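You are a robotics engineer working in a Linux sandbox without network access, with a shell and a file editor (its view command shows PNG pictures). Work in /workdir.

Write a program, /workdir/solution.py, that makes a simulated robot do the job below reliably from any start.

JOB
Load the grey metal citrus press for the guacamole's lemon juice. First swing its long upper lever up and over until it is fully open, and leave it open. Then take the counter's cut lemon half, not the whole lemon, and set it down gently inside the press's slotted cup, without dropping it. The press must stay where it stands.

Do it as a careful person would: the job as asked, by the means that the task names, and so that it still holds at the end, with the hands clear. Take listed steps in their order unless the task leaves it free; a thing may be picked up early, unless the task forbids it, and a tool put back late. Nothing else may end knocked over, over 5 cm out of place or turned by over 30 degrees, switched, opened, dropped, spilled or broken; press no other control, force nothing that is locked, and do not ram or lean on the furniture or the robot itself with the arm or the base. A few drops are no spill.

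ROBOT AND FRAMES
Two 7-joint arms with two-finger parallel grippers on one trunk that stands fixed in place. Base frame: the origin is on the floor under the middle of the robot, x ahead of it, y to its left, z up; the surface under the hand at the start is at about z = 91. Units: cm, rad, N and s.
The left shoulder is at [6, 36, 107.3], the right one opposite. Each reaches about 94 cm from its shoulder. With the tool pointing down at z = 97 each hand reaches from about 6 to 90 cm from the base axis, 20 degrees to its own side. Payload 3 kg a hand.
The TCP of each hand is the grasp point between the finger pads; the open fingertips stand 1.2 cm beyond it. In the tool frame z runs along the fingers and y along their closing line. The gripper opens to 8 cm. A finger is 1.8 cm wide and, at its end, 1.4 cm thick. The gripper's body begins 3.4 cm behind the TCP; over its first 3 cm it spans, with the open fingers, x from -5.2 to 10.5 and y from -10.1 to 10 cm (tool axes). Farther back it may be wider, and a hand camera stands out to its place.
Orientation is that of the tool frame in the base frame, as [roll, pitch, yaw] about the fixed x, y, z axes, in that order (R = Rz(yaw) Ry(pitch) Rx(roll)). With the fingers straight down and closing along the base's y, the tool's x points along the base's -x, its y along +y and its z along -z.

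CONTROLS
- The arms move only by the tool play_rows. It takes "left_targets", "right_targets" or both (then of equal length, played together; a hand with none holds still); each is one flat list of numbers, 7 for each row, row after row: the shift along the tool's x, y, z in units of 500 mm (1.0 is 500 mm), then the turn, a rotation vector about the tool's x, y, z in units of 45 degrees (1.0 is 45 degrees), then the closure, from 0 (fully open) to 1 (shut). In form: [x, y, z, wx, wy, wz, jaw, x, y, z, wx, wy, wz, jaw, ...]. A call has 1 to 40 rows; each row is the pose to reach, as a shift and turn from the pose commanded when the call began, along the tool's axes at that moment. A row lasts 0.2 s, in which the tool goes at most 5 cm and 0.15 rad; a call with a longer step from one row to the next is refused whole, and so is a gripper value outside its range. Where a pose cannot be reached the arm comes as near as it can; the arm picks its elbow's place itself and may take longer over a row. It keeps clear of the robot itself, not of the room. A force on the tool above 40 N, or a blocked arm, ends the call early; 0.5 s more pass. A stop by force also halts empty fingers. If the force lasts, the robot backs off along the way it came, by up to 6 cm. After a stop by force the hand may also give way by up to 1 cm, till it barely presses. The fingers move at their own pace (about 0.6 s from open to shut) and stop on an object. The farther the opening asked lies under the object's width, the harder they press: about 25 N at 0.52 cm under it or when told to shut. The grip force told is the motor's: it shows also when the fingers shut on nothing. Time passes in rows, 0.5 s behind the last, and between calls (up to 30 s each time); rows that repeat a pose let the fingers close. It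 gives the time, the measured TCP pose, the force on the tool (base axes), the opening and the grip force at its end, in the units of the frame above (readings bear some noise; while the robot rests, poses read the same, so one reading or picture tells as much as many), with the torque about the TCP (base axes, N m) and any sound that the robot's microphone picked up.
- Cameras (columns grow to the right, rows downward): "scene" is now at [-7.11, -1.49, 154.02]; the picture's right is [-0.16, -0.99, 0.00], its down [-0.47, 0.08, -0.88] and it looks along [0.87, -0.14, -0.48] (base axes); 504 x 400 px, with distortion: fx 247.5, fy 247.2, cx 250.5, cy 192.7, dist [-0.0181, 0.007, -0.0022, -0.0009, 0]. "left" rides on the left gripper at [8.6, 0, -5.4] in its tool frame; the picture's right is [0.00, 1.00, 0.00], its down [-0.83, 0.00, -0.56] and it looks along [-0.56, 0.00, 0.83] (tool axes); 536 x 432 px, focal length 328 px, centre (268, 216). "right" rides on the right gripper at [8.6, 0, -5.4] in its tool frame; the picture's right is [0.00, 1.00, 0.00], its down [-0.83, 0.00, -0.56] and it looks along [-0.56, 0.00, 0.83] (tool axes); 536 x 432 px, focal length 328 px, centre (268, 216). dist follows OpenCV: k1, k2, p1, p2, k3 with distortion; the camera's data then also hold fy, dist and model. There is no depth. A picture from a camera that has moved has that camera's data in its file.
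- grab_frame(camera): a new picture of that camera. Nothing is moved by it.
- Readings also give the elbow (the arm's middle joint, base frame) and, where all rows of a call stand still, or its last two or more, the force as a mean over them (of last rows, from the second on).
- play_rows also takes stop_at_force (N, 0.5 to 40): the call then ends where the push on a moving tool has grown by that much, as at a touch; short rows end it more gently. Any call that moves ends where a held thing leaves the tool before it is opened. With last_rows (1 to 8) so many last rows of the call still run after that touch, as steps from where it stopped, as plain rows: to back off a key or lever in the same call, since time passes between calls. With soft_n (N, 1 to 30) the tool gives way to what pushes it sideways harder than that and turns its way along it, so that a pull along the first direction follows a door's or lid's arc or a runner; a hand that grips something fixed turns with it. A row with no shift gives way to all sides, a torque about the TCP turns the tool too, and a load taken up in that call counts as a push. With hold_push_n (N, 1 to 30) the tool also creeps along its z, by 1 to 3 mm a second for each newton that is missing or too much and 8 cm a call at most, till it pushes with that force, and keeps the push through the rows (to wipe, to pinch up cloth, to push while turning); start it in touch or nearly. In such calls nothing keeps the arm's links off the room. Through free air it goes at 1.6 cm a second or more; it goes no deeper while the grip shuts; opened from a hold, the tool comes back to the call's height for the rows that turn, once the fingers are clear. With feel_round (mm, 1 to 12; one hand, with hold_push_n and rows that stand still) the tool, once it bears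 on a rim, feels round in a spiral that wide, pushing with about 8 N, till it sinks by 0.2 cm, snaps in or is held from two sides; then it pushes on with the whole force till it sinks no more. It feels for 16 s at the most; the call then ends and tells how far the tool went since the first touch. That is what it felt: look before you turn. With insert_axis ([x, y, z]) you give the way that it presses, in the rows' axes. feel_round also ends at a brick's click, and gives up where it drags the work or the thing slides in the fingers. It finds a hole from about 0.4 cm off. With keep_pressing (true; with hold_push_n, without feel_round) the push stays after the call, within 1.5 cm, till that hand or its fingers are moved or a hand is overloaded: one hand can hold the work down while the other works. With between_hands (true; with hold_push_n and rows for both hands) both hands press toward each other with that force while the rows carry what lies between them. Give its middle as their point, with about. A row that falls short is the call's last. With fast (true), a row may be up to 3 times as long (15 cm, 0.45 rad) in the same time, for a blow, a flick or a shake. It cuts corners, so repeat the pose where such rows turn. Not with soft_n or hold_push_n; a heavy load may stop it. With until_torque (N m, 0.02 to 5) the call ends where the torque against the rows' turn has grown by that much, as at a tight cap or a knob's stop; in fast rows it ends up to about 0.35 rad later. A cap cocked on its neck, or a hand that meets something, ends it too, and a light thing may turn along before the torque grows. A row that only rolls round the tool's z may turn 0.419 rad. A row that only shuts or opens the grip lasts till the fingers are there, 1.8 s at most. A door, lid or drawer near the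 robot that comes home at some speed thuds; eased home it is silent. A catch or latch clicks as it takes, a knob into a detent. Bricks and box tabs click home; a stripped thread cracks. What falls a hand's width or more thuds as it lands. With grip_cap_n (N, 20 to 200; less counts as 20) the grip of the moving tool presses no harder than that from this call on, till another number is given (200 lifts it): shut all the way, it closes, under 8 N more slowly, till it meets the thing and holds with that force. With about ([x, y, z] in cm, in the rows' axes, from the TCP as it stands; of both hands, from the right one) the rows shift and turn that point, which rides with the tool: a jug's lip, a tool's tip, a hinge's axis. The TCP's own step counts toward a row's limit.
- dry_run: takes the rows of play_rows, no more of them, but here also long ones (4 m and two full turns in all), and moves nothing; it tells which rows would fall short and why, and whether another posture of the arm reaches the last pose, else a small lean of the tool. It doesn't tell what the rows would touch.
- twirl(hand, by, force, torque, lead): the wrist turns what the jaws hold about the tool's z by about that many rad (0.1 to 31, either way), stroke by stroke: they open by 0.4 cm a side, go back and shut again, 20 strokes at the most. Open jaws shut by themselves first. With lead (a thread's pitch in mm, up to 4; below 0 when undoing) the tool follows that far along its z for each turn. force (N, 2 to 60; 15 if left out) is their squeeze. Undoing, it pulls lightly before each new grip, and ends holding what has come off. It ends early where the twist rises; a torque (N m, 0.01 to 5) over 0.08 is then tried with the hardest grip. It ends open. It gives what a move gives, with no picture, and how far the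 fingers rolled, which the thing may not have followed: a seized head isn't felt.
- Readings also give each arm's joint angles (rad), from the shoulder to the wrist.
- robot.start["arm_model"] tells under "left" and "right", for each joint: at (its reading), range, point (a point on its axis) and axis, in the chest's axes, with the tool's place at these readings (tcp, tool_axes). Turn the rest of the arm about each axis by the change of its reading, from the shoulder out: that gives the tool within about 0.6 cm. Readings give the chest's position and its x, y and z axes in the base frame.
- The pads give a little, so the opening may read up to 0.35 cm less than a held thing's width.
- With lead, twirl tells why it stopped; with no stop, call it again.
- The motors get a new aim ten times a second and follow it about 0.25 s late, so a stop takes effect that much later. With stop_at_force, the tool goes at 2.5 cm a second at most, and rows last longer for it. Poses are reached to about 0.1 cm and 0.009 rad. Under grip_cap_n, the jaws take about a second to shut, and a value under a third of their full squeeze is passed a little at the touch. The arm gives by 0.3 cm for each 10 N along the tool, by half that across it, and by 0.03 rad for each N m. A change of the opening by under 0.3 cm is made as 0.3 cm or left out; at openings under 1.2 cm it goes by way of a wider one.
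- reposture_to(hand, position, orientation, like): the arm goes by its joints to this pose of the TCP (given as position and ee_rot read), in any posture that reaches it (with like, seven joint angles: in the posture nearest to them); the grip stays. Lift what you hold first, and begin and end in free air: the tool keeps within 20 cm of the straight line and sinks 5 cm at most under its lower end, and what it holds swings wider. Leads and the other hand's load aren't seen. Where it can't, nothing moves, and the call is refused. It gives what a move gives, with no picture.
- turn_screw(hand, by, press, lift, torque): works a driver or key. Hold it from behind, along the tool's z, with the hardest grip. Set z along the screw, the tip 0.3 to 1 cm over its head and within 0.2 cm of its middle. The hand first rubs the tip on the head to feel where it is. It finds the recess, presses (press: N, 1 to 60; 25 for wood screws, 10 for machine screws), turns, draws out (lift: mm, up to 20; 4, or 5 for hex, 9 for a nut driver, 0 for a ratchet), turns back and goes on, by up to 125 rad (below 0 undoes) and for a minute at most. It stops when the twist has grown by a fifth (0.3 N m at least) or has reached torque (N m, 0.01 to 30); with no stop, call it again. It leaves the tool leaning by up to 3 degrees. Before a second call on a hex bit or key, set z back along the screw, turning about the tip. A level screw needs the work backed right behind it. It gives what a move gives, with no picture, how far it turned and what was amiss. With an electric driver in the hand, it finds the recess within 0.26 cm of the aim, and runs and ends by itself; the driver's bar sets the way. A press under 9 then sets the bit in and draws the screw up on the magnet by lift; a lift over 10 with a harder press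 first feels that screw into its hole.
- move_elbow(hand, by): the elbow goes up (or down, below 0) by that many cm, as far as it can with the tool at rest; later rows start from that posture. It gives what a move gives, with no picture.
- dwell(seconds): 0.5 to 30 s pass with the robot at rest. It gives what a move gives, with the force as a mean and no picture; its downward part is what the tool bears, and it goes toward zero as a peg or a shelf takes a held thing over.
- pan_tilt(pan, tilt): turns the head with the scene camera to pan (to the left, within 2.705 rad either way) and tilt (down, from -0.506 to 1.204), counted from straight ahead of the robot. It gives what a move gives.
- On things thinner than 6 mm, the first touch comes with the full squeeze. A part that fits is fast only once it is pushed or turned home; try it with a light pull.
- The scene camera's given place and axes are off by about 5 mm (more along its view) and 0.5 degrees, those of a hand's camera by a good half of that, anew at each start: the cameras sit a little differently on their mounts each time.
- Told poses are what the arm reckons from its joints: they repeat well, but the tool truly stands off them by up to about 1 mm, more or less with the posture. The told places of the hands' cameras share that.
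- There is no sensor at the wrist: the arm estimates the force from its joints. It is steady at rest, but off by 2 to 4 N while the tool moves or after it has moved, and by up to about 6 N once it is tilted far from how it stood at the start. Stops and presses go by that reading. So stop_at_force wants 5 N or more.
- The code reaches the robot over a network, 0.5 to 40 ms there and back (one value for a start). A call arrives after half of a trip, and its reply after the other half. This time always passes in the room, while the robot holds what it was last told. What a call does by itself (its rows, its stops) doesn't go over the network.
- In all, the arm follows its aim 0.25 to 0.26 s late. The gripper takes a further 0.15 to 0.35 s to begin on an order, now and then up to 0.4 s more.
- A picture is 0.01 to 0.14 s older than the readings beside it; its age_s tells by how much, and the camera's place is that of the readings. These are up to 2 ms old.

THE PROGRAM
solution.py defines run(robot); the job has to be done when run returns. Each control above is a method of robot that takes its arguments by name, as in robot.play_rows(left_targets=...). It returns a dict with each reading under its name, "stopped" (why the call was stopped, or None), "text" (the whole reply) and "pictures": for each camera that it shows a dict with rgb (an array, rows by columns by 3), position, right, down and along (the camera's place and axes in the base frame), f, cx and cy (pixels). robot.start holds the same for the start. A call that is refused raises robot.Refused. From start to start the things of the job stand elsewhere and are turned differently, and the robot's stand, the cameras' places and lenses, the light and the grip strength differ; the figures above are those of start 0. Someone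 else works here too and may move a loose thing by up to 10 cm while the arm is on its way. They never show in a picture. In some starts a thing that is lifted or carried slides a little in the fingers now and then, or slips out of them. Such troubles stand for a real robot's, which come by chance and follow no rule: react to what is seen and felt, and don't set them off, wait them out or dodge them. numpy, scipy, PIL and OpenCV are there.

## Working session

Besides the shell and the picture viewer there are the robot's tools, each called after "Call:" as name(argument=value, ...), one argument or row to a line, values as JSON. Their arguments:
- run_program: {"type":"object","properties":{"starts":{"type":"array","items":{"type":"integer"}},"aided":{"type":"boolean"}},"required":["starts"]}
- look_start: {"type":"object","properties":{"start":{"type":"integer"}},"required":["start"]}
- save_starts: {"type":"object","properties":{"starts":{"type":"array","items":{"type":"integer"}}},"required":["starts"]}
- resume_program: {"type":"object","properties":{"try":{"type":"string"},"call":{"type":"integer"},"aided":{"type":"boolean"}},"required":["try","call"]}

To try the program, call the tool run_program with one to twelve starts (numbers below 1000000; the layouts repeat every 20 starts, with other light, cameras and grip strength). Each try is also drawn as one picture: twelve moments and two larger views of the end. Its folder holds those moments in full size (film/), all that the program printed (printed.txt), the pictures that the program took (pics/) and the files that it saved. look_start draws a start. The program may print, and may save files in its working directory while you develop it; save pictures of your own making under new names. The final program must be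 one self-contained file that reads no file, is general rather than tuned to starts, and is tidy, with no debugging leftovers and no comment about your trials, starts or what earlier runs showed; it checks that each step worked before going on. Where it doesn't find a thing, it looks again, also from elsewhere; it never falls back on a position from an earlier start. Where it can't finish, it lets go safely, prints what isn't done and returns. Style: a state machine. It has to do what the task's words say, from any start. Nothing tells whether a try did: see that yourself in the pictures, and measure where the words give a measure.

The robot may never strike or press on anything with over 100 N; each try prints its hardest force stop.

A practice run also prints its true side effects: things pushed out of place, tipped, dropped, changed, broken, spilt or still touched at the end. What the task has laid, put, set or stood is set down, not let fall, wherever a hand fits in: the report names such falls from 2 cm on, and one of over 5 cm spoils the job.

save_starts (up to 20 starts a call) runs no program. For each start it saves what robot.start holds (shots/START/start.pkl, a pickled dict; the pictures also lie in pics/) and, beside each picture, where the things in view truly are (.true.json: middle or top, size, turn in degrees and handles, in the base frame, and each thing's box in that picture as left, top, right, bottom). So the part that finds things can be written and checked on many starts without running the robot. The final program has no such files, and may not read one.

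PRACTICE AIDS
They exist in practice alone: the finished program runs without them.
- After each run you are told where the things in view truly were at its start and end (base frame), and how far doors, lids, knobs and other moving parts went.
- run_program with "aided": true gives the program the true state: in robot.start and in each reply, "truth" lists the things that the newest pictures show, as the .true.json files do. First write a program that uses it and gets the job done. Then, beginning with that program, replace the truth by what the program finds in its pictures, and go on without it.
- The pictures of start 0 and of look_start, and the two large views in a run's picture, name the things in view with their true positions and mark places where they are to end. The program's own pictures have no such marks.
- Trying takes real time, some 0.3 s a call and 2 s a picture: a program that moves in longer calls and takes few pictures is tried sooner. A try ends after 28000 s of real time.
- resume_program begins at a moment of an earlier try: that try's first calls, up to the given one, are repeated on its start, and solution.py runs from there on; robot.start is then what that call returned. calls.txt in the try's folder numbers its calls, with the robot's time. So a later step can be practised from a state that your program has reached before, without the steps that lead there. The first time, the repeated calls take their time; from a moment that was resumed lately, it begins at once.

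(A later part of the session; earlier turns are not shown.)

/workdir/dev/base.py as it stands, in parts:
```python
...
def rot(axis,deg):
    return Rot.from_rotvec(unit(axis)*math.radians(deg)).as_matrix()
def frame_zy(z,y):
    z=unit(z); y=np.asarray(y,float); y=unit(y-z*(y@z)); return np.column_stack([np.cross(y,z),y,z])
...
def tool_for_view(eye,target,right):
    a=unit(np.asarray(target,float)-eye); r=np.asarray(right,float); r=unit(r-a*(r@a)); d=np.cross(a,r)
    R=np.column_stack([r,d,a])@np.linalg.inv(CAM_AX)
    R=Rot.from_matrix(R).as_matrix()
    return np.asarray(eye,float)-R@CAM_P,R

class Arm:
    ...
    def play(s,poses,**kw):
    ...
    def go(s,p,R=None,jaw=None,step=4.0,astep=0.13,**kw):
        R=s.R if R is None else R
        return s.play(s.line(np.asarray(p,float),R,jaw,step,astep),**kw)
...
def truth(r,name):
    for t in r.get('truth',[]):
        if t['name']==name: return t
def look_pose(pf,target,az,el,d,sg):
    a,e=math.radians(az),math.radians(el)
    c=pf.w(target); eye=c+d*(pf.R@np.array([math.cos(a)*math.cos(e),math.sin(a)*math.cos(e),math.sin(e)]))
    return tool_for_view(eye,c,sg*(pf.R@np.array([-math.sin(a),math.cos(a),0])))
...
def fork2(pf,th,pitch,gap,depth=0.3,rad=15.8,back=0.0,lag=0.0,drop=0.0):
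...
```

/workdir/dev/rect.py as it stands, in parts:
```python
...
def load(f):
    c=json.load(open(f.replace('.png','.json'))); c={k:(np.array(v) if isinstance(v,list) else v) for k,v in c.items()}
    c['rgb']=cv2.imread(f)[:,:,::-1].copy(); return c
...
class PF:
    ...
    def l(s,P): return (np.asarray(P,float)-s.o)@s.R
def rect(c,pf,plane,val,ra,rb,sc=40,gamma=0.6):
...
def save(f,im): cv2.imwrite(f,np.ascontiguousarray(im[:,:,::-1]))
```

View /workdir/pics/a.png

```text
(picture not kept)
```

View /workdir/pics/b.png

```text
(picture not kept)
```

```bash
cd /workdir && ls runs dev && cat > dev/e2.py <<'E'
def run(robot):
    L=Arm(robot,'left'); Rr=Arm(robot,'right')
    L.go([50,25,115],frame_zy([0,0,-1],[0,1,0]))
    Rr.go([55,-8,115],frame_zy([0,0,-1],[0,1,0]),jaw=0.5)
    L.go(*tool_for_view(np.array([55,22,118.]),[55,-8,118],[1,0,0]))
    def shot():
        g=robot.grab_frame(camera='left'); print(Rr.last['right_position'],Rr.last['right_ee_rot'],Rr.opening); return g
    print({k:type(v) for k,v in shot().items()})
    Rr.go([55,-8,115],frame_zy([0,0,-1],[1,0,0])); shot()
    Rr.go([55,-8,115],frame_zy([0,1,-1],[1,0,0])); shot()
    Rr.go([55,-8,118],frame_zy([0,1,0],[1,0,0])); shot()
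E
cat dev/base.py dev/e2.py > solution.py
```

```text
dev:
base.py
e1.py
e2.py
kin.py
last.sh
mont.py
rect.py
survey.py
t1.py
t2.py
t3.py

runs:
002_start0
003_start0
004_start0
005_start0
006_start0
```

Call:
run_program(
  starts=[0],
  aided=true,
)

```text
start 0: the program ran to its end; ended at 17 s after 10 calls; force stops 0; side effects: none; picture: runs/007_start0/film.png
truly, at the start (base frame, cm): citrus press lever middle [82.4, -1.6, 99.4], turned to 143.0 degrees (shut 143.0, open 0.0); lemon half middle [57.8, 3.7, 92.6]; peeled avocado half middle [71.9, -23.5, 95.0]; peeled avocado half middle [67.4, -26.4, 92.9]; green chilli piece middle [73.3, -28.6, 95.4]; tomato piece middle [74.0, -29.0, 96.0]; tomato piece middle [73.7, -27.6, 95.4]; tomato piece middle [74.5, -26.2, 95.5]; tomato piece middle [73.3, -30.1, 95.4]; peeled avocado half middle [70.8, -19.7, 92.9]; green chilli piece middle [74.6, -30.7, 96.0]; tomato piece middle [75.6, -29.8, 96.3]; tomato piece middle [75.4, -27.7, 95.8]; avocado chunk middle [71.7, -27.9, 93.7]; tomato piece middle [76.6, -28.4, 96.2]; tomato piece middle [76.0, -31.3, 96.5]
truly, at the end (base frame, cm): citrus press lever middle [82.4, -1.6, 99.4], turned to 143.0 degrees (shut 143.0, open 0.0); lemon half middle [57.8, 3.7, 92.6]; peeled avocado half middle [70.8, -19.7, 92.9]; peeled avocado half middle [71.9, -23.5, 95.0]; potato masher middle [58.0, 32.0, 94.0], turned 95.0 degrees; peeled avocado half middle [67.4, -26.4, 92.9]; slotted strainer middle [82.2, -2.3, 96.2], turned -117.0 degrees; tomato piece middle [76.9, -22.7, 95.3]; tomato piece middle [74.5, -26.2, 95.5]; tomato piece middle [73.7, -27.6, 95.4]; tomato piece middle [75.9, -24.9, 95.1]; peeled avocado half middle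 [77.2, -19.9, 92.9]; avocado chunk middle [71.7, -27.9, 93.7]; tomato piece middle [77.3, -24.3, 95.2]; clear food tub middle [74.2, -26.0, 94.6], turned -90.0 degrees; tomato piece middle [74.0, -29.0, 96.0]
truly, parts that move: citrus press lever turns from 143 (shut) to 0 (open) degrees: 143 at the start, 143 to 143 on the way, 143 at the end
[54.94, -7.97, 115.0] [-3.14, 0.0, -3.141] 4.0
{'stopped': <class 'NoneType'>, 'text': <class 'str'>, 'taken': <class 'str'>, 'truth': <class 'list'>, 'pictures': <class 'dict'>}
[54.97, -7.96, 115.02] [3.142, 0.0, 1.566] 4.0
[55.01, -7.97, 114.99] [3.142, -0.786, 1.573] 4.0
[55.02, -7.93, 118.03] [2.026, -1.571, 2.683] 4.0
```

```bash
cd /workdir && cat > dev/t2.py <<'E'
import sys,glob; sys.path.insert(0,'/workdir/dev')
from rect import *
from scipy.spatial.transform import Rotation as Rot
G=sorted(glob.glob('runs/007_start0/pics/*_left.png'))[1:]
poses=[([54.94,-7.97,115.0],[-3.14,0,-3.141]),([54.97,-7.96,115.02],[3.142,0,1.566]),([55.01,-7.97,114.99],[3.142,-.786,1.573]),([55.02,-7.93,118.03],[2.026,-1.571,2.683])]
def fr(i):
    p=PF(); p.o=np.array(poses[i][0]); p.R=Rot.from_euler('xyz',poses[i][1]).as_matrix(); return p
for i in range(4): print(fr(i).l(load(G[i])['position']).round(1))
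a=rect(load(G[0]),fr(0),'uz',0,(-12,12),(-16,3),sc=30)
b=rect(load(G[1]),fr(1),'vz',0,(-12,12),(-16,3),sc=30)
c=rect(load(G[3]),fr(3),'uv',-3.5,(-12,12),(-11,11),sc=30)
d=rect(load(G[2]),fr(2),'uv',-3.5,(-12,12),(-11,11),sc=30)
save('pics/a.png',np.vstack([np.hstack([a,b]),np.hstack([c,d])]))
E
python3 dev/t2.py
```

```text
[-0.1 30.2 -3.2]
[30.2 -0.1 -3.1]
[23.6  0.1 19.1]
[ 0.1 -0.1 30.2]
```

View /workdir/pics/a.png

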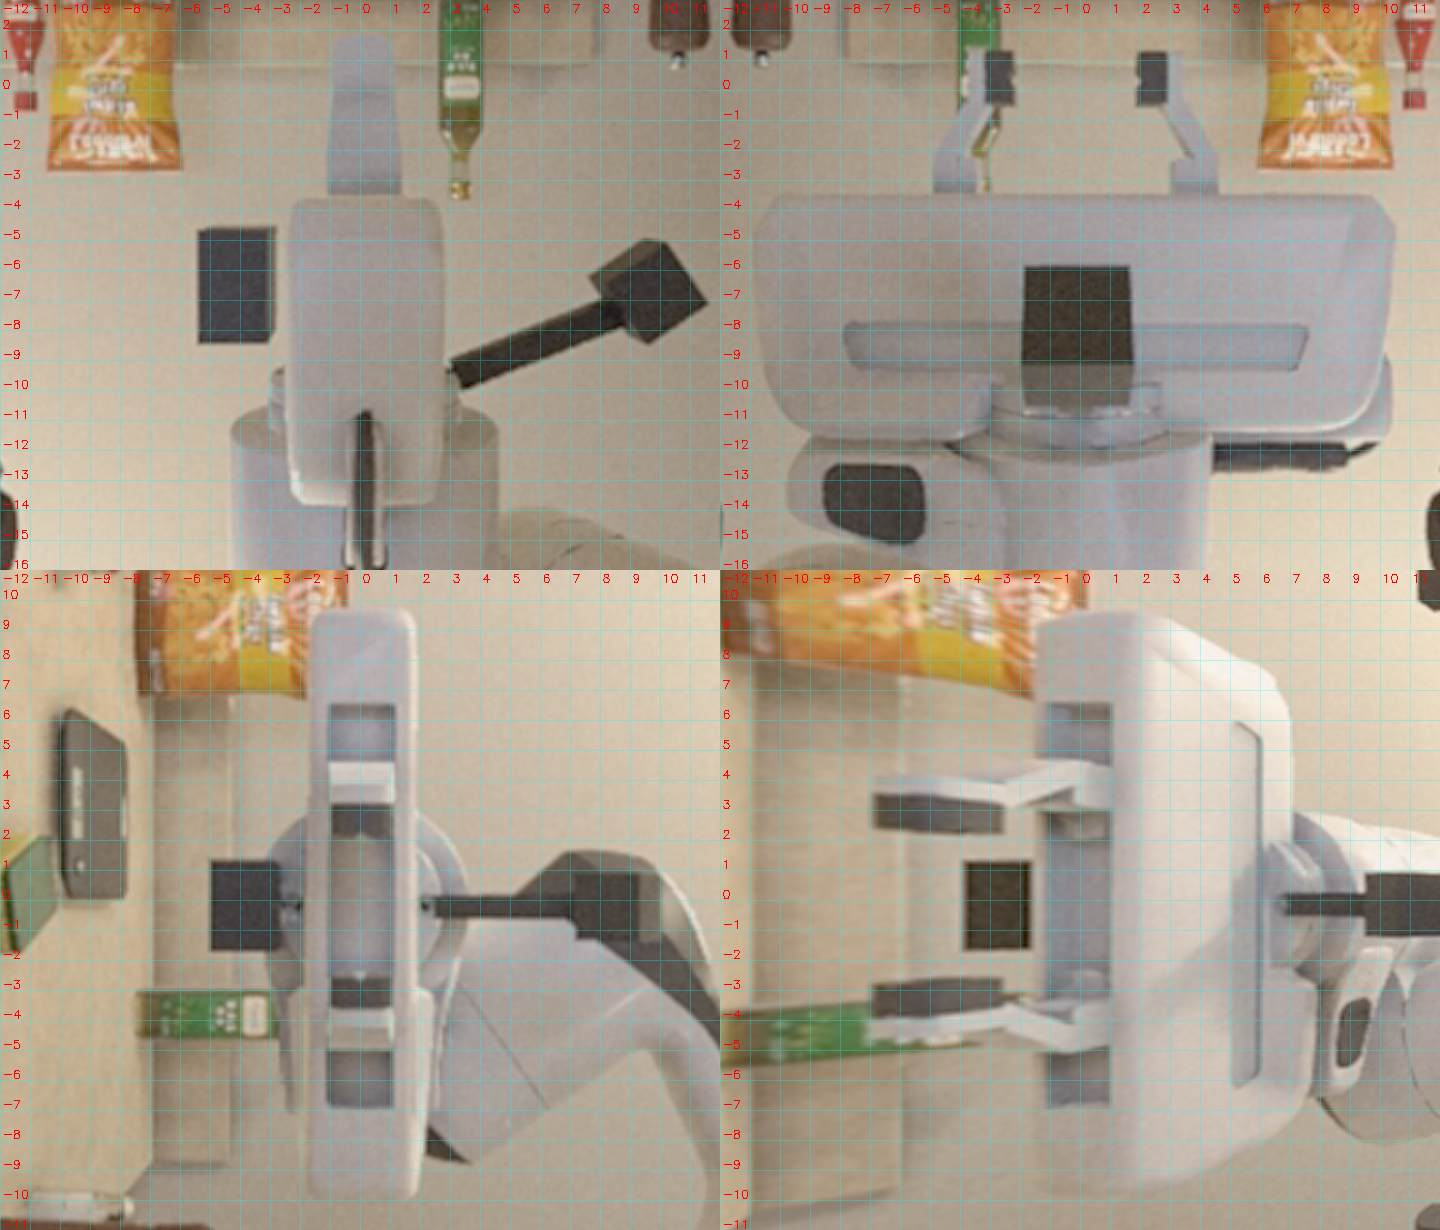

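```bash
cd /workdir && cat > dev/t2.py <<'E'
import sys,glob; sys.path.insert(0,'/workdir/dev')
from rect import *
d='runs/006_start0/pics/'
pf=PF(57.8,3.7,82)
ims=[rect(load(d+n+'_left.png'),pf,'uv',2.4,(-4.5,4.5),(-3.5,3.5),sc=65,gamma=0.8) for n in ('002','016','014')]
ims2=[rect(load(d+n+'_left.png'),pf,'uz',0,(-4.5,4.5),(-2.5,4.5),sc=65,gamma=0.8) for n in ('009','007')]+[rect(load(d+'009_left.png'),pf,'uv',2.4,(-4.5,4.5),(-3.5,3.5),sc=65,gamma=0.8)]
for n in ('002','016','014','009','007'): print(pf.l(load(d+n+'_left.png')['position']).round(1))
save('pics/a.png',np.vstack([np.hstack(ims),np.hstack(ims2)]))
E
python3 dev/t2.py
```

```text
[-1.4 10.2 20.1]
[12.1  4.  18. ]
[-14.6   5.8  14.3]
[-2.4 16.9 11.4]
[ 6.3 15.6 11.9]
```

View /workdir/pics/a.png

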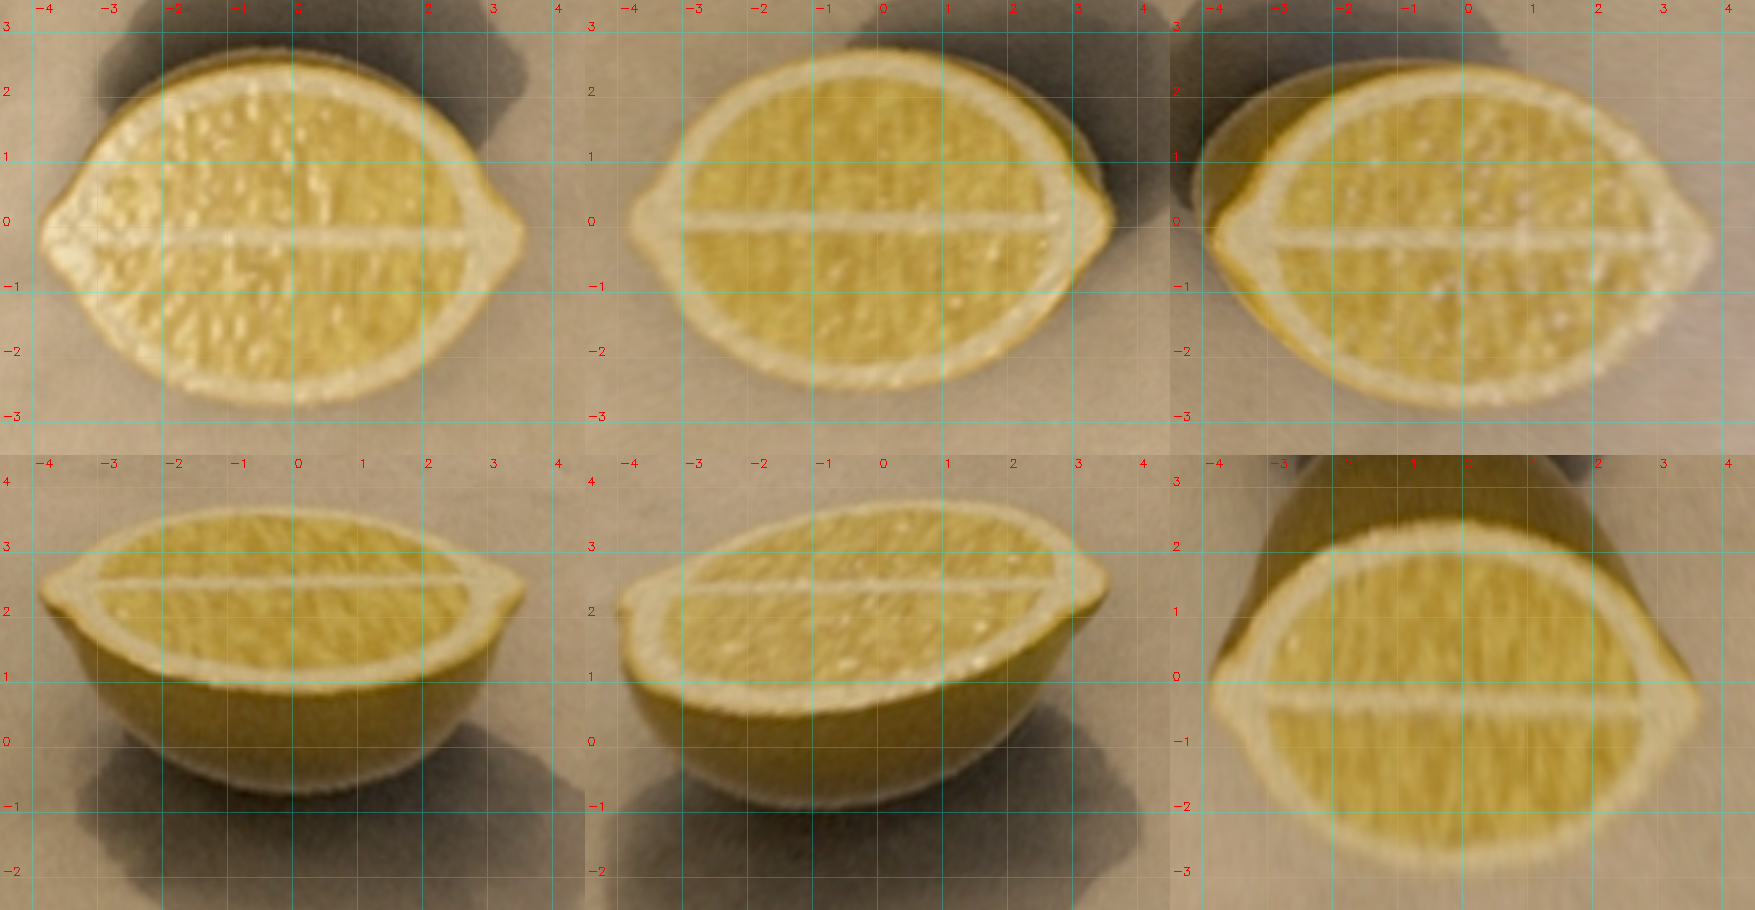

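```bash
cd /workdir && cat > dev/geo.py <<'E'
import numpy as np,math
from scipy.spatial import ConvexHull
from scipy.spatial.transform import Rotation as Rot
PROF=np.array([[0,2.57],[.5,2.53],[1,2.4],[1.5,2.2],[2,1.92],[2.5,1.5],[3,.9],[3.3,.52],[3.7,0.05]])
def lemon_pts():
    P=[]
    for a,r in np.vstack([PROF,PROF[1:]*[-1,1]]):
        for t in np.linspace(0,math.pi,9): P.append([a,r*math.cos(t),-r*math.sin(t)])
    return np.array(P)
LP=lemon_pts(); LH=np.unique(ConvexHull(LP).equations.round(5),axis=0)
def ring(z):
    ub=np.interp(z,[2,8.5,9.5],[1.05,0.45,0.5]); hw=np.interp(z,[2,8,9.5],[3.05,4.15,4.3]); uf=np.interp(z,[2,2.3,2.5,3,3.45,4.05,8.2],[1.65,2.45,3.2,3.95,4.6,5.15,6.0]); rc=np.interp(z,[2,4,8],[0.3,1.3,2.5])
    P=[[ub,v] for v in np.arange(-hw,hw,.3)]+[[uf,v] for v in np.arange(-hw+rc,hw-rc,.3)]
    for s in(-1,1):
        P+=[[u,s*hw] for u in np.arange(ub,uf-rc,.3)]+[[uf-rc+rc*math.cos(t),s*(hw-rc+rc*math.sin(t))] for t in np.arange(0,math.pi/2,.3/rc)]
    return np.column_stack([P,np.full(len(P),z)])
def rimz(u): return np.interp(u,[0,1,2,3,6],[9.7,9.0,8.3,8.0,8.2])
def press_pts():
    C=np.vstack([ring(z) for z in list(np.arange(2,3,.15))+list(np.arange(3,9.8,.3))]); C=C[C[:,2]<=rimz(C[:,0])]
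    r=ring(8.0); r[:,2]=rimz(r[:,0]); o=r.copy(); d=o[:,:2]-[2.5,0]; o[:,:2]+=0.55*d/np.linalg.norm(d,axis=1)[:,None]; o[:,2]=rimz(o[:,0])
    plate=[]
    for h in np.arange(0,5.81,.3):
        w=4.2*math.sqrt(max(0,1-(max(0,h-1.0)/4.8)**2.3))
        for v in np.linspace(-w,w,max(2,int(2*w/.35))): plate.append([0.35+h*.25,v,9.1+h*.97])
    tab=[[u,v,8.4] for u in np.arange(6,7.9,.3) for v in(-.5,0,.5)]
    low=[[u,v,np.interp(u,[6,7,9,12,17.5],[6.8,5.7,4.4,3.7,3.7])] for u in np.arange(6,18,.4) for v in(-.6,0,.6)]
    ears=[[u,s*v,z] for s in(-1,1) for u in(-.6,0,.6) for v in(4.4,5.0) for z in(9,9.8)]
    lev=[[u,v,z] for u,z in[(0,12.5),(-2,12.4),(-4,12),(-6,12.3),(-7,14),(-8,17),(-10,19.5),(-13,22.5)] for v in(-1,0,1)]
    return np.vstack([C,r,o,plate,tab,low,ears,lev])
PP=press_pts()
def hand_boxes(g):
    h=g/2
    B=[([0,0,-7],[2.1,10.2,3.6]),([0,0,-9.5],[3.1,3.1,1.5]),([0,0,-15.5],[4.4,4.4,4.7]),([-4.1,0,-6.2],[1.1,1.55,1.8]),([9.1,0,-6.5],[1.6,1.2,1.6]),([5.5,0,-8.4],[2.8,.4,1.3])]
    for s in(-1,1):
        B+=[([0,s*(h+.7),.35],[.9,.7,.85]),([0,s*(h+1.35),-.9],[.95,.55,.45]),([0,s*(h+1.8),-1.7],[1,.55,.4]),([0,s*(h+1.85),-2.75],[1.1,.75,.65])]
    return np.array([b[0] for b in B],float),np.array([b[1] for b in B],float)
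def box_d(P,c,h):
    q=np.abs(P[:,None,:]-c)-h
    return np.linalg.norm(np.maximum(q,0),axis=2)+np.minimum(q.max(2),0)
def hand_clear(P,p,R,g): return box_d((P-p)@R,*hand_boxes(g)).min(0)
def lemon_clear(P,c,R):
    Q=(P-c)@R; Q=Q[np.linalg.norm(Q,axis=1)<5.5]
    return (Q@LH[:,:3].T+LH[:,3]).max(1).min() if len(Q) else 2.0
E
cat > dev/opt.py <<'E'
import sys; sys.path.insert(0,'/workdir/dev')
from geo import *; from base import PF,frame_zy,rot; from kin import Kin
from scipy.optimize import differential_evolution as de
K=Kin('left'); pf=PF(80,-11.2)
def reach(p,R):
    # slack of the wrist centre's distance from the shoulder
    w7=pf.w(p)-21.0*(pf.R@R[:,2]); d=w7-[6,36,107.3]; z=pf.R@R[:,2]; ax=d@z; rad=np.linalg.norm(d-ax*z)
    return 71.9-math.hypot(ax,rad-8.8)
def tool(x):
    hd,pt,ro=np.radians(x[3:6]); z=np.array([-math.sin(hd)*math.cos(pt),-math.cos(hd)*math.cos(pt),-math.sin(pt)])
    return x[:3],rot(z,x[5])@frame_zy(z,np.cross([0,0,1],z))
def lemon(x,mode):
    p,R=tool(x); th=math.radians(x[6])
    if mode=='B':   # th: angle between the tool's z and the long axis
        sg=np.sign(th); a=np.array([math.sin(th),0,math.cos(th)]); n=np.array([math.cos(th)*sg,0,-abs(math.sin(th))]); c=np.array([0,0,.35])+a*0.7+n*0.35
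        Rl=np.column_stack([a,np.cross(n,a),n]); g=5.15+.6
    else:
        sg=1 if mode=='D+' else -1
        a=np.array([math.sin(th),0,math.cos(th)]); n=np.array([0,sg,0.]); c=np.array([0,0,1.2])+a*0.4+n*1.25
        Rl=np.column_stack([a,np.cross(n,a),n]); g=2.5+.6
    return p+R@c,R@Rl,g
def cost(x,mode,m,v=False):
    p,R=tool(x); c,Rl,g=lemon(x,mode)
    hc=hand_clear(PP,p,R,g).min(); lc=lemon_clear(PP,c,Rl); rs=reach(p,R); tip=c+3.7*Rl[:,0]
    out=max(0,abs(c[0]-3.2)-2)+max(0,abs(c[1])-2.5)+max(0,2.3-tip[2])
    if v: print(mode,'m',m,'x',x.round(1),'hand',hc.round(2),'lem',round(lc,2),'reach',round(rs,1),'\n    c',c.round(2),'tip',tip.round(1),'a',Rl[:,0].round(2),'n',Rl[:,2].round(2),'toolx',R[:,0].round(2),'y',R[:,1].round(2))
    return c[2]+8*(max(0,m-hc)+max(0,0.05-lc)+out)+2*max(0,1.5-rs)
if __name__=='__main__':
  for mode,thb in [('B',(40,70)),('B',(-70,-40)),('D+',(-30,30)),('D-',(-30,30))]:
    for m in (0.4,):
        r=de(cost,[(1,6),(-3,3),(6,12),(-20,100),(25,85),(-180,180),thb],args=(mode,m),popsize=12,maxiter=130,seed=1,polish=False,tol=1e-4)
        cost(r.x,mode,m,True)
E
time python3 dev/opt.py
```

```text
B m 0.4 x [ 3.3  1.8  7.  60.1 46.2 29.3 43.5] hand 0.4 lem -0.12 reach 1.5 
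    c [3.56 1.47 6.11] tip [4.  0.3 2.6] a [ 0.11 -0.33 -0.94] n [0.99 0.16 0.06] toolx [ 0.79 -0.11 -0.6 ] y [ 0.13 -0.93  0.34]
B m 0.4 x [ 4.700e+00 -1.000e-01  9.500e+00  5.500e+01  3.480e+01 -1.702e+02
 -4.110e+01] hand 0.4 lem 0.07 reach 1.7 
    c [ 4.65 -0.25  8.59] tip [ 4.1 -1.1  5. ] a [-0.14 -0.23 -0.96] n [ 0.86  0.45 -0.23] toolx [-0.56 -0.18  0.81] y [-0.49  0.86 -0.14]
D+ m 0.4 x [   3.7   -0.6    8.7   24.1   58.2 -128.9  -14. ] hand 0.41 lem 0.05 reach 1.5 
    c [ 3.07 -0.25  6.82] tip [ 3.1 -1.8  3.5] a [ 0.02 -0.43 -0.9 ] n [-0.3   0.86 -0.41] toolx [-0.93 -0.17  0.33] y [-0.3   0.86 -0.41]
D- m 0.4 x [ 4.   0.1  9.  43.2 52.8 28.8 21.9] hand 0.4 lem 0.12 reach 1.5 
    c [3.04 0.56 7.35] tip [ 2.8 -0.7  3.9] a [-0.07 -0.34 -0.94] n [-0.38  0.88 -0.29] toolx [ 0.83  0.18 -0.53] y [ 0.38 -0.88  0.29]
real	5m2.003s
user	8m46.089s
sys	0m11.102s
```

```bash
cd /workdir && cat > dev/opt2.py <<'E'
import os; os.environ['OMP_NUM_THREADS']='1'; os.environ['OPENBLAS_NUM_THREADS']='1'
import sys; sys.path.insert(0,'/workdir/dev')
from geo import *; from base import PF
from scipy import ndimage as ni
from scipy.optimize import differential_evolution as de
H=0.1; lo=np.array([-8,-8,0.]); hi=np.array([20,8,20.])
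def build():
    U,V,Z=np.meshgrid(*[np.arange(a,b,H,dtype=np.float32) for a,b in zip(lo,hi)],indexing='ij')
    ub=np.interp(Z,[2,8.5,9.5],[1.05,0.45,0.5]); hw=np.interp(Z,[2,8,9.5],[3.05,4.15,4.3]); uf=np.interp(Z,[2,2.3,2.5,3,3.45,4.05,8.2],[1.65,2.45,3.2,3.95,4.6,5.15,6.0]); rc=np.interp(Z,[2,4,8],[0.3,1.3,2.5])
    qx=U-(uf-rc); qy=np.abs(V)-(hw-rc); d=np.hypot(np.maximum(qx,0),np.maximum(qy,0))+np.minimum(np.maximum(qx,qy),0)-rc
    inner=(d<0)&(U>ub)&(Z>2); solid=(d<0.55)&(U>-.6)&(Z<rimz(U))&~inner
    h=(U-.35)*.25+(Z-9.1)*.97; t=(U-.35)*.97-(Z-9.1)*.25
    solid|=(h>0)&(h<5.8)&(t<0)&(t>-.9)&(np.abs(V)<4.2*np.sqrt(np.maximum(0,1-(np.maximum(0,h-1)/4.8)**2.3)))
    solid|=(U>6)&(U<7.9)&(np.abs(V)<.6)&(Z<8.45)
    solid|=(U>6)&(U<18)&(np.abs(V)<.8)&(Z<np.interp(U,[6,7,9,12,17.5],[6.8,5.7,4.4,3.7,3.7]))
    solid|=(np.hypot(U,Z-9.2)<.65)&(np.abs(V)<5)
    solid|=(U<0)&(np.abs(V)<.8)&(Z>10)&(Z<12.5)
    solid|=Z<0.05
    return ((ni.distance_transform_edt(~solid)-ni.distance_transform_edt(solid))*H).astype(np.float32)
if not os.path.exists('/tmp/sdf.npy'): np.save('/tmp/sdf.npy',build())
S=np.load('/tmp/sdf.npy')
def sdf(P): return ni.map_coordinates(S,((P-lo)/H).reshape(-1,3).T,order=1,mode='nearest').reshape(P.shape[:-1])+np.maximum(0,np.abs(P[...,1])-7.9)-0.05*1
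def hand_pts(g):
    out=[]
    for c,h in zip(*hand_boxes(g)):
        st=.5 if h.max()<2 else .8
        G=np.stack(np.meshgrid(*[np.linspace(-a,a,max(2,int(2*a/st)+1)) for a in h],indexing='ij'),-1).reshape(-1,3)
        G=G[(np.abs(np.abs(G)-h)<1e-6).any(1)]+c; out.append(G[G[:,2]>-9])
    return np.vstack(out)
def slack(p,z,pf,sh):
    w7=pf.w(p)-21.0*(z@pf.R.T); d=w7-sh; zz=z@pf.R.T; ax=(d*zz).sum(1); rad=np.linalg.norm(d-ax[:,None]*zz,axis=1)
    return 71.9-np.hypot(ax,rad-8.8)
def tools(X):
    hd,pt,ro=np.radians(X[3:6]); z=np.stack([-np.sin(hd)*np.cos(pt),-np.cos(hd)*np.cos(pt),-np.sin(pt)],1)
    y=np.cross([0,0,1],z); y/=np.linalg.norm(y,axis=1)[:,None]; x=np.cross(y,z); c,s=np.cos(ro)[:,None],np.sin(ro)[:,None]
    return X[:3].T,np.stack([x*c+y*s,y*c-x*s,z],2)
def inhand(th,mode,ext):
    th=np.radians(th); O=np.zeros_like(th); a=np.stack([np.sin(th),O,np.cos(th)],1)
    reach=np.minimum(.85/np.abs(a[:,2]),.9/np.maximum(1e-6,np.abs(a[:,0])))
    c=np.array([0,0,.35])+a*(reach+ext)[:,None]
    if mode=='B': n=np.stack([np.cos(th)*np.sign(th),O,-np.abs(np.sin(th))],1); c=c+n*0.15
    else: n=np.stack([O,O+(1 if mode=='D+' else -1),O],1); c=c+n*1.22
    return c,np.stack([a,np.cross(n,a),n],2)
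def cost(X,mode,m,ext,HP,pf,sh,v=False):
    p,R=tools(X); c,Rl=inhand(X[6],mode,ext); c=p+np.einsum('nij,nj->ni',R,c); Rl=R@Rl
    hc=sdf(p[:,None]+np.einsum('nij,kj->nki',R,HP)).min(1); lc=sdf(c[:,None]+np.einsum('nij,kj->nki',Rl,LP)).min(1); rs=slack(p,R[:,:,2],pf,sh)
    out=np.maximum(0,np.abs(c[:,0]-3.2)-1.8)+np.maximum(0,np.abs(c[:,1])-1.5)
    if v: print(mode,'m',m,'ext',ext,'x',X[:,0].round(1).tolist(),'hand',hc.round(2),'lem',lc.round(2),'reach',rs.round(1),'\n    c',c[0].round(2),'tip',(c+3.7*Rl[:,:,0])[0].round(1),'a',Rl[0,:,0].round(2),'n',Rl[0,:,2].round(2),'toolx',R[0,:,0].round(2),'y',R[0,:,1].round(2),flush=True)
    return c[:,2]+8*(np.maximum(0,m-hc)+np.maximum(0,0.1-lc)+out)+2*np.maximum(0,1.0-rs)
if __name__=='__main__':
  pf=PF(80,-11.2); sh=np.array([6,36,107.3])
  for mode,thb,ext in [('B',(40,70),-0.2),('B',(-70,-40),-0.2),('D+',(-50,50),0.2),('D-',(-50,50),0.2)]:
    HP=hand_pts((5.15 if mode=='B' else 2.5)+.6)
    for rob in ((-90,90),(-270,-90)):
        a=(mode,0.4,ext,HP,pf,sh)
        r=de(cost,[(1,6),(-3,3),(6,12),(-20,100),(25,85),rob,thb],args=a,popsize=10,maxiter=250,seed=1,polish=False,tol=1e-4,vectorized=True,updating='deferred',recombination=.9)
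        cost(r.x[:,None],*a,True)
E
time python3 dev/opt2.py
```

```text
B m 0.4 ext -0.2 x [4.2, -0.1, 9.5, 53.4, 44.0, 12.3, 46.6] hand [0.4] lem [0.23] reach [1.] 
    c [ 4.24 -0.32  8.28] tip [ 4.6 -0.8  4.6] a [ 0.09 -0.13 -0.99] n [0.88 0.47 0.02] toolx [ 0.67  0.23 -0.7 ] y [ 0.46 -0.87  0.15]
B m 0.4 ext -0.2 x [4.3, -0.8, 9.7, 22.4, 59.4, -131.2, 40.4] hand [0.4] lem [0.1] reach [1.] 
    c [ 3.47 -1.41  9.09] tip [ 0.7 -3.3  7.5] a [-0.74 -0.51 -0.44] n [-0.57  0.12  0.81] toolx [-0.91 -0.24  0.34] y [-0.36  0.85 -0.38]
B m 0.4 ext -0.2 x [4.3, -0.0, 9.7, 33.9, 59.0, 28.3, -40.0] hand [0.4] lem [0.1] reach [1.] 
    c [ 3.44 -0.69  9.23] tip [ 0.7 -2.8  7.9] a [-0.74 -0.56 -0.36] n [-0.44 -0.    0.9 ] toolx [ 0.81  0.36 -0.45] y [ 0.5  -0.83  0.24]
B m 0.4 ext -0.2 x [4.2, -0.1, 9.5, 53.3, 44.1, -167.6, -46.6] hand [0.4] lem [0.22] reach [1.] 
    c [ 4.24 -0.32  8.28] tip [ 4.6 -0.8  4.6] a [ 0.09 -0.12 -0.99] n [0.88 0.47 0.02] toolx [-0.67 -0.23  0.7 ] y [-0.46  0.87 -0.15]
D+ m 0.4 ext 0.2 x [3.6, 1.0, 9.2, 65.4, 25.2, -0.3, 46.6] hand [0.4] lem [0.1] reach [1.] 
    c [ 3.41 -0.39  7.68] tip [ 2.4 -0.9  4.2] a [-0.28 -0.13 -0.95] n [ 0.42 -0.91 -0.01] toolx [ 0.39  0.18 -0.9 ] y [ 0.42 -0.91 -0.01]
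D+ m 0.4 ext 0.2 x [3.6, -0.9, 8.7, 28.5, 55.4, -135.2, -13.2] hand [0.4] lem [0.1] reach [1.6] 
    c [ 3.06 -0.49  6.98] tip [ 2.8 -2.1  3.7] a [-0.06 -0.45 -0.89] n [-0.35  0.85 -0.4 ] toolx [-0.9  -0.18  0.4 ] y [-0.35  0.85 -0.4 ]
D- m 0.4 ext 0.2 x [3.6, 0.3, 8.7, 53.4, 45.7, 10.0, 46.6] hand [0.4] lem [0.1] reach [1.3] 
    c [2.98 1.07 6.86] tip [3.4 0.8 3.2] a [ 0.1  -0.08 -0.99] n [-0.49  0.86 -0.12] toolx [ 0.67  0.28 -0.69] y [ 0.49 -0.86  0.12]
D- m 0.4 ext 0.2 x [3.5, 0.3, 8.7, 56.3, 43.3, -172.0, -10.4] hand [0.4] lem [0.1] reach [1.] 
    c [ 3.39 -1.32  7.7 ] tip [ 1.6 -2.6  4.7] a [-0.48 -0.35 -0.8 ] n [ 0.47 -0.88  0.1 ] toolx [-0.64 -0.26  0.72] y [-0.47  0.88 -0.1 ]
real	0m59.553s
user	0m57.110s
sys	0m2.172s
```

```bash
cd /workdir && cat >> dev/base.py <<'E'
def lemon_truth(t):
    C=np.array(t['corners']); i=max(range(2),key=lambda k:np.linalg.norm(C[k]-C[k+2])); return np.array(t['centre']),C
def open_lever(L,pf):
    G=3.2; J=1-G/8
    P,R=fork2(pf,0,40,G,back=8,drop=0.6)
    L.go(P+[0,0,6],R,jaw=J); L.go(P,R)
    L.go(*fork2(pf,0,40,G,drop=0.6),step=1.0)
    L.go(*fork2(pf,-2,40,G),step=0.3)
    pitch=lambda th: float(np.interp(th,[0,25],[40,25]))
    L.play([(*fork2(pf,a,pitch(a),G,lag=max(a,0)*.1),J) for a in list(np.arange(0,139,3.))+[139,140,140]])
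    L.go(*fork2(pf,140,25,G,lag=14,back=5),step=0.7)
def cup_tool(pf,x):
    hd,pt,ro=np.radians(x[3:6]); z=np.array([-math.sin(hd)*math.cos(pt),-math.cos(hd)*math.cos(pt),-math.sin(pt)])
    return pf.w(x[:3]),pf.R@rot(z,x[5])@frame_zy(z,np.cross([0,0,1],z))
E
cat > dev/e3.py <<'E'
def run(robot):
    L=Arm(robot,'left'); Rr=Arm(robot,'right')
    t=truth(robot.start,'citrus press lever'); pf=PF(t['pivot'][0],t['pivot'][1])
    Rr.go(*look_pose(pf,[2,0,8],135,30,45,-1))
    def obs(tag):
        g=robot.grab_frame(camera='right'); t=truth(g,'citrus press lever'); b=truth(g,'citrus press'); l=truth(g,'lemon half')
        print(tag,'now',t and (t['now'],t['pivot']),b and (b['centre'],b['yaw'],b['tilt']),l and pf.l(l['centre']).round(2),'F',L.force,'q',L.q.round(2),L.last['stopped'],L.opening,L.grip)
        return t,b,l
    open_lever(L,pf); obs('open')
    L.go([62,10,118],frame_zy([0.3,0,-1],[1,0,0]),jaw=0)
    t,b,l=obs('back')
    pf=PF(t['pivot'][0],t['pivot'][1],b['yaw']+180)
    c=np.array([57.8,3.6,93.5]); a=np.array([math.cos(math.radians(82)),math.sin(math.radians(82)),0]); th=math.radians(46.6)
    z=a*math.cos(th)-np.array([0,0,math.sin(th)]); R=frame_zy(z,np.cross(a,[0,0,1])); print(R.round(2))
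    P=c-a*0.9-z*0.35-[0,0,0.15]
    L.go(P+[0,0,10],R); L.go(P+[0,0,3],R); L.go(P,R,step=.7); robot.grab_frame(camera='left')
    L.play([(P,R,1.0)]*6,grip_cap_n=25); obs('grip'); robot.grab_frame(camera='left')
    L.go(P+[0,0,12],R,step=1.5); obs('lift'); robot.grab_frame(camera='left')
    Pc,Rc=cup_tool(pf,[4.2,-0.1,9.5,53.4,44.0,12.3])
    L.go([62,8,108],frame_zy([0,0,-1],Rc[:,1])); obs('mid')
    L.go(Pc+pf.R@[3,1,7],Rc,step=2); obs('over');robot.grab_frame(camera='left')
    L.go(Pc+pf.R@[0.3,0,3],Rc,step=1); obs('over');robot.grab_frame(camera='left')
    L.go(Pc,Rc,step=.4); obs('in');robot.grab_frame(camera='left')
    L.play([(Pc,Rc,1-5.8/8)]*4); obs('rel');robot.grab_frame(camera='left')
    L.go(Pc+pf.R@[1,0.5,4],Rc,step=1); L.go(Pc+pf.R@[3,3,10],Rc); obs('up');robot.grab_frame(camera='left')
E
cat dev/base.py dev/e3.py > solution.py
```

```text
(no output)
```

Call:
run_program(
  starts=[0],
  aided=true,
)

```text
start 0: the program crashed; ended at 22 s after 11 calls; force stops 0; side effects: none; picture: runs/008_start0/film.png
truly, at the start (base frame, cm): citrus press lever middle [82.4, -1.6, 99.4], turned to 143.0 degrees (shut 143.0, open 0.0); lemon half middle [57.8, 3.7, 92.6]; peeled avocado half middle [71.9, -23.5, 95.0]; peeled avocado half middle [67.4, -26.4, 92.9]; green chilli piece middle [73.3, -28.6, 95.4]; tomato piece middle [74.0, -29.0, 96.0]; tomato piece middle [73.7, -27.6, 95.4]; tomato piece middle [74.5, -26.2, 95.5]; tomato piece middle [73.3, -30.1, 95.4]; peeled avocado half middle [70.8, -19.7, 92.9]; green chilli piece middle [74.6, -30.7, 96.0]; tomato piece middle [75.6, -29.8, 96.3]; tomato piece middle [75.4, -27.7, 95.8]; avocado chunk middle [71.7, -27.9, 93.7]; tomato piece middle [76.6, -28.4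, 96.2]; tomato piece middle [76.0, -31.3, 96.5]
truly, at the end (base frame, cm): citrus press lever middle [78.3, -9.5, 104.0], turned to -0.0 degrees (shut 143.0, open 0.0); lemon half middle [57.8, 3.7, 92.6]; tablespoon middle [82.6, -21.5, 97.2], turned 169.0 degrees; tomato piece middle [76.9, -22.7, 95.3]; tomato piece middle [79.1, -22.3, 95.3]; tomato piece middle [77.3, -24.3, 95.2]; tomato piece middle [78.8, -24.2, 95.5]; peeled avocado half middle [71.9, -23.5, 95.0]; tomato piece middle [75.9, -24.9, 95.1]; peeled avocado half middle [77.2, -19.9, 92.9]; tomato piece middle [74.5, -26.2, 95.5]; peeled avocado half middle [70.8, -19.7, 92.9]; avocado chunk middle [78.9, -23.4, 93.7]; green chilli piece middle [76.4, -26.9, 95.3]; tomato piece middle [77.8, -26.7, 95.4]; tomato piece middle [77.6, -25.6, 94.6]
truly, parts that move: citrus press lever turns from 143 (shut) to 0 (open) degrees: 143 at the start, -0 to 143 on the way, -0 at the end
SHORT (array([0.96, 1.67, 1.67]), 0.129) ['left hand out of reach, approached as far as the arm can: row 5 (row 5: the arm would meet the other arm; short by 0.3 cm and 0.017 rad)', "left joints allow a turn about the tool's z of: [1.396, -0.524]"]
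SHORT (array([ 5.  , -0.37, -0.41]), 0.13) ['left hand out of reach, approached as far as the arm can: row 1 (row 1: the arm would meet the other arm; short by 0.6 cm and 0.017 rad)', "left joints allow a turn about the tool's z of: [1.396, -0.524]"]
open now (6.1, [80.0, -6.2, 100.2]) None [-1.26 24.27  1.6 ] F [-1.  -0.1 -0.8] q [ 0.61  0.69 -0.07  1.3  -1.13  0.06 -2.28] None 3.17 0.3
SHORT (array([ 13.25, -24.91,  -5.14]), 2.386) ['left hand out of reach, approached as far as the arm can: row 1 (row 1: the arm would meet the other arm; short by 1.5 cm and 0.122 rad)', "left joints allow a turn about the tool's z of: [1.396, -0.524]"]
back now (-0.0, [80.0, -6.2, 100.2]) None [-1.26 24.27  1.6 ] F [-0.9  0.3 -0.5] q [ 0.61  0.69 -0.07  1.29 -1.13  0.06 -2.28] None 7.97 0.0
Traceback (most recent call last):
  File "solution.py", line 113, in run
    pf=PF(t['pivot'][0],t['pivot'][1],b['yaw']+180)
                                      ~^^^^^^^
TypeError: 'NoneType' object is not subscriptable
```

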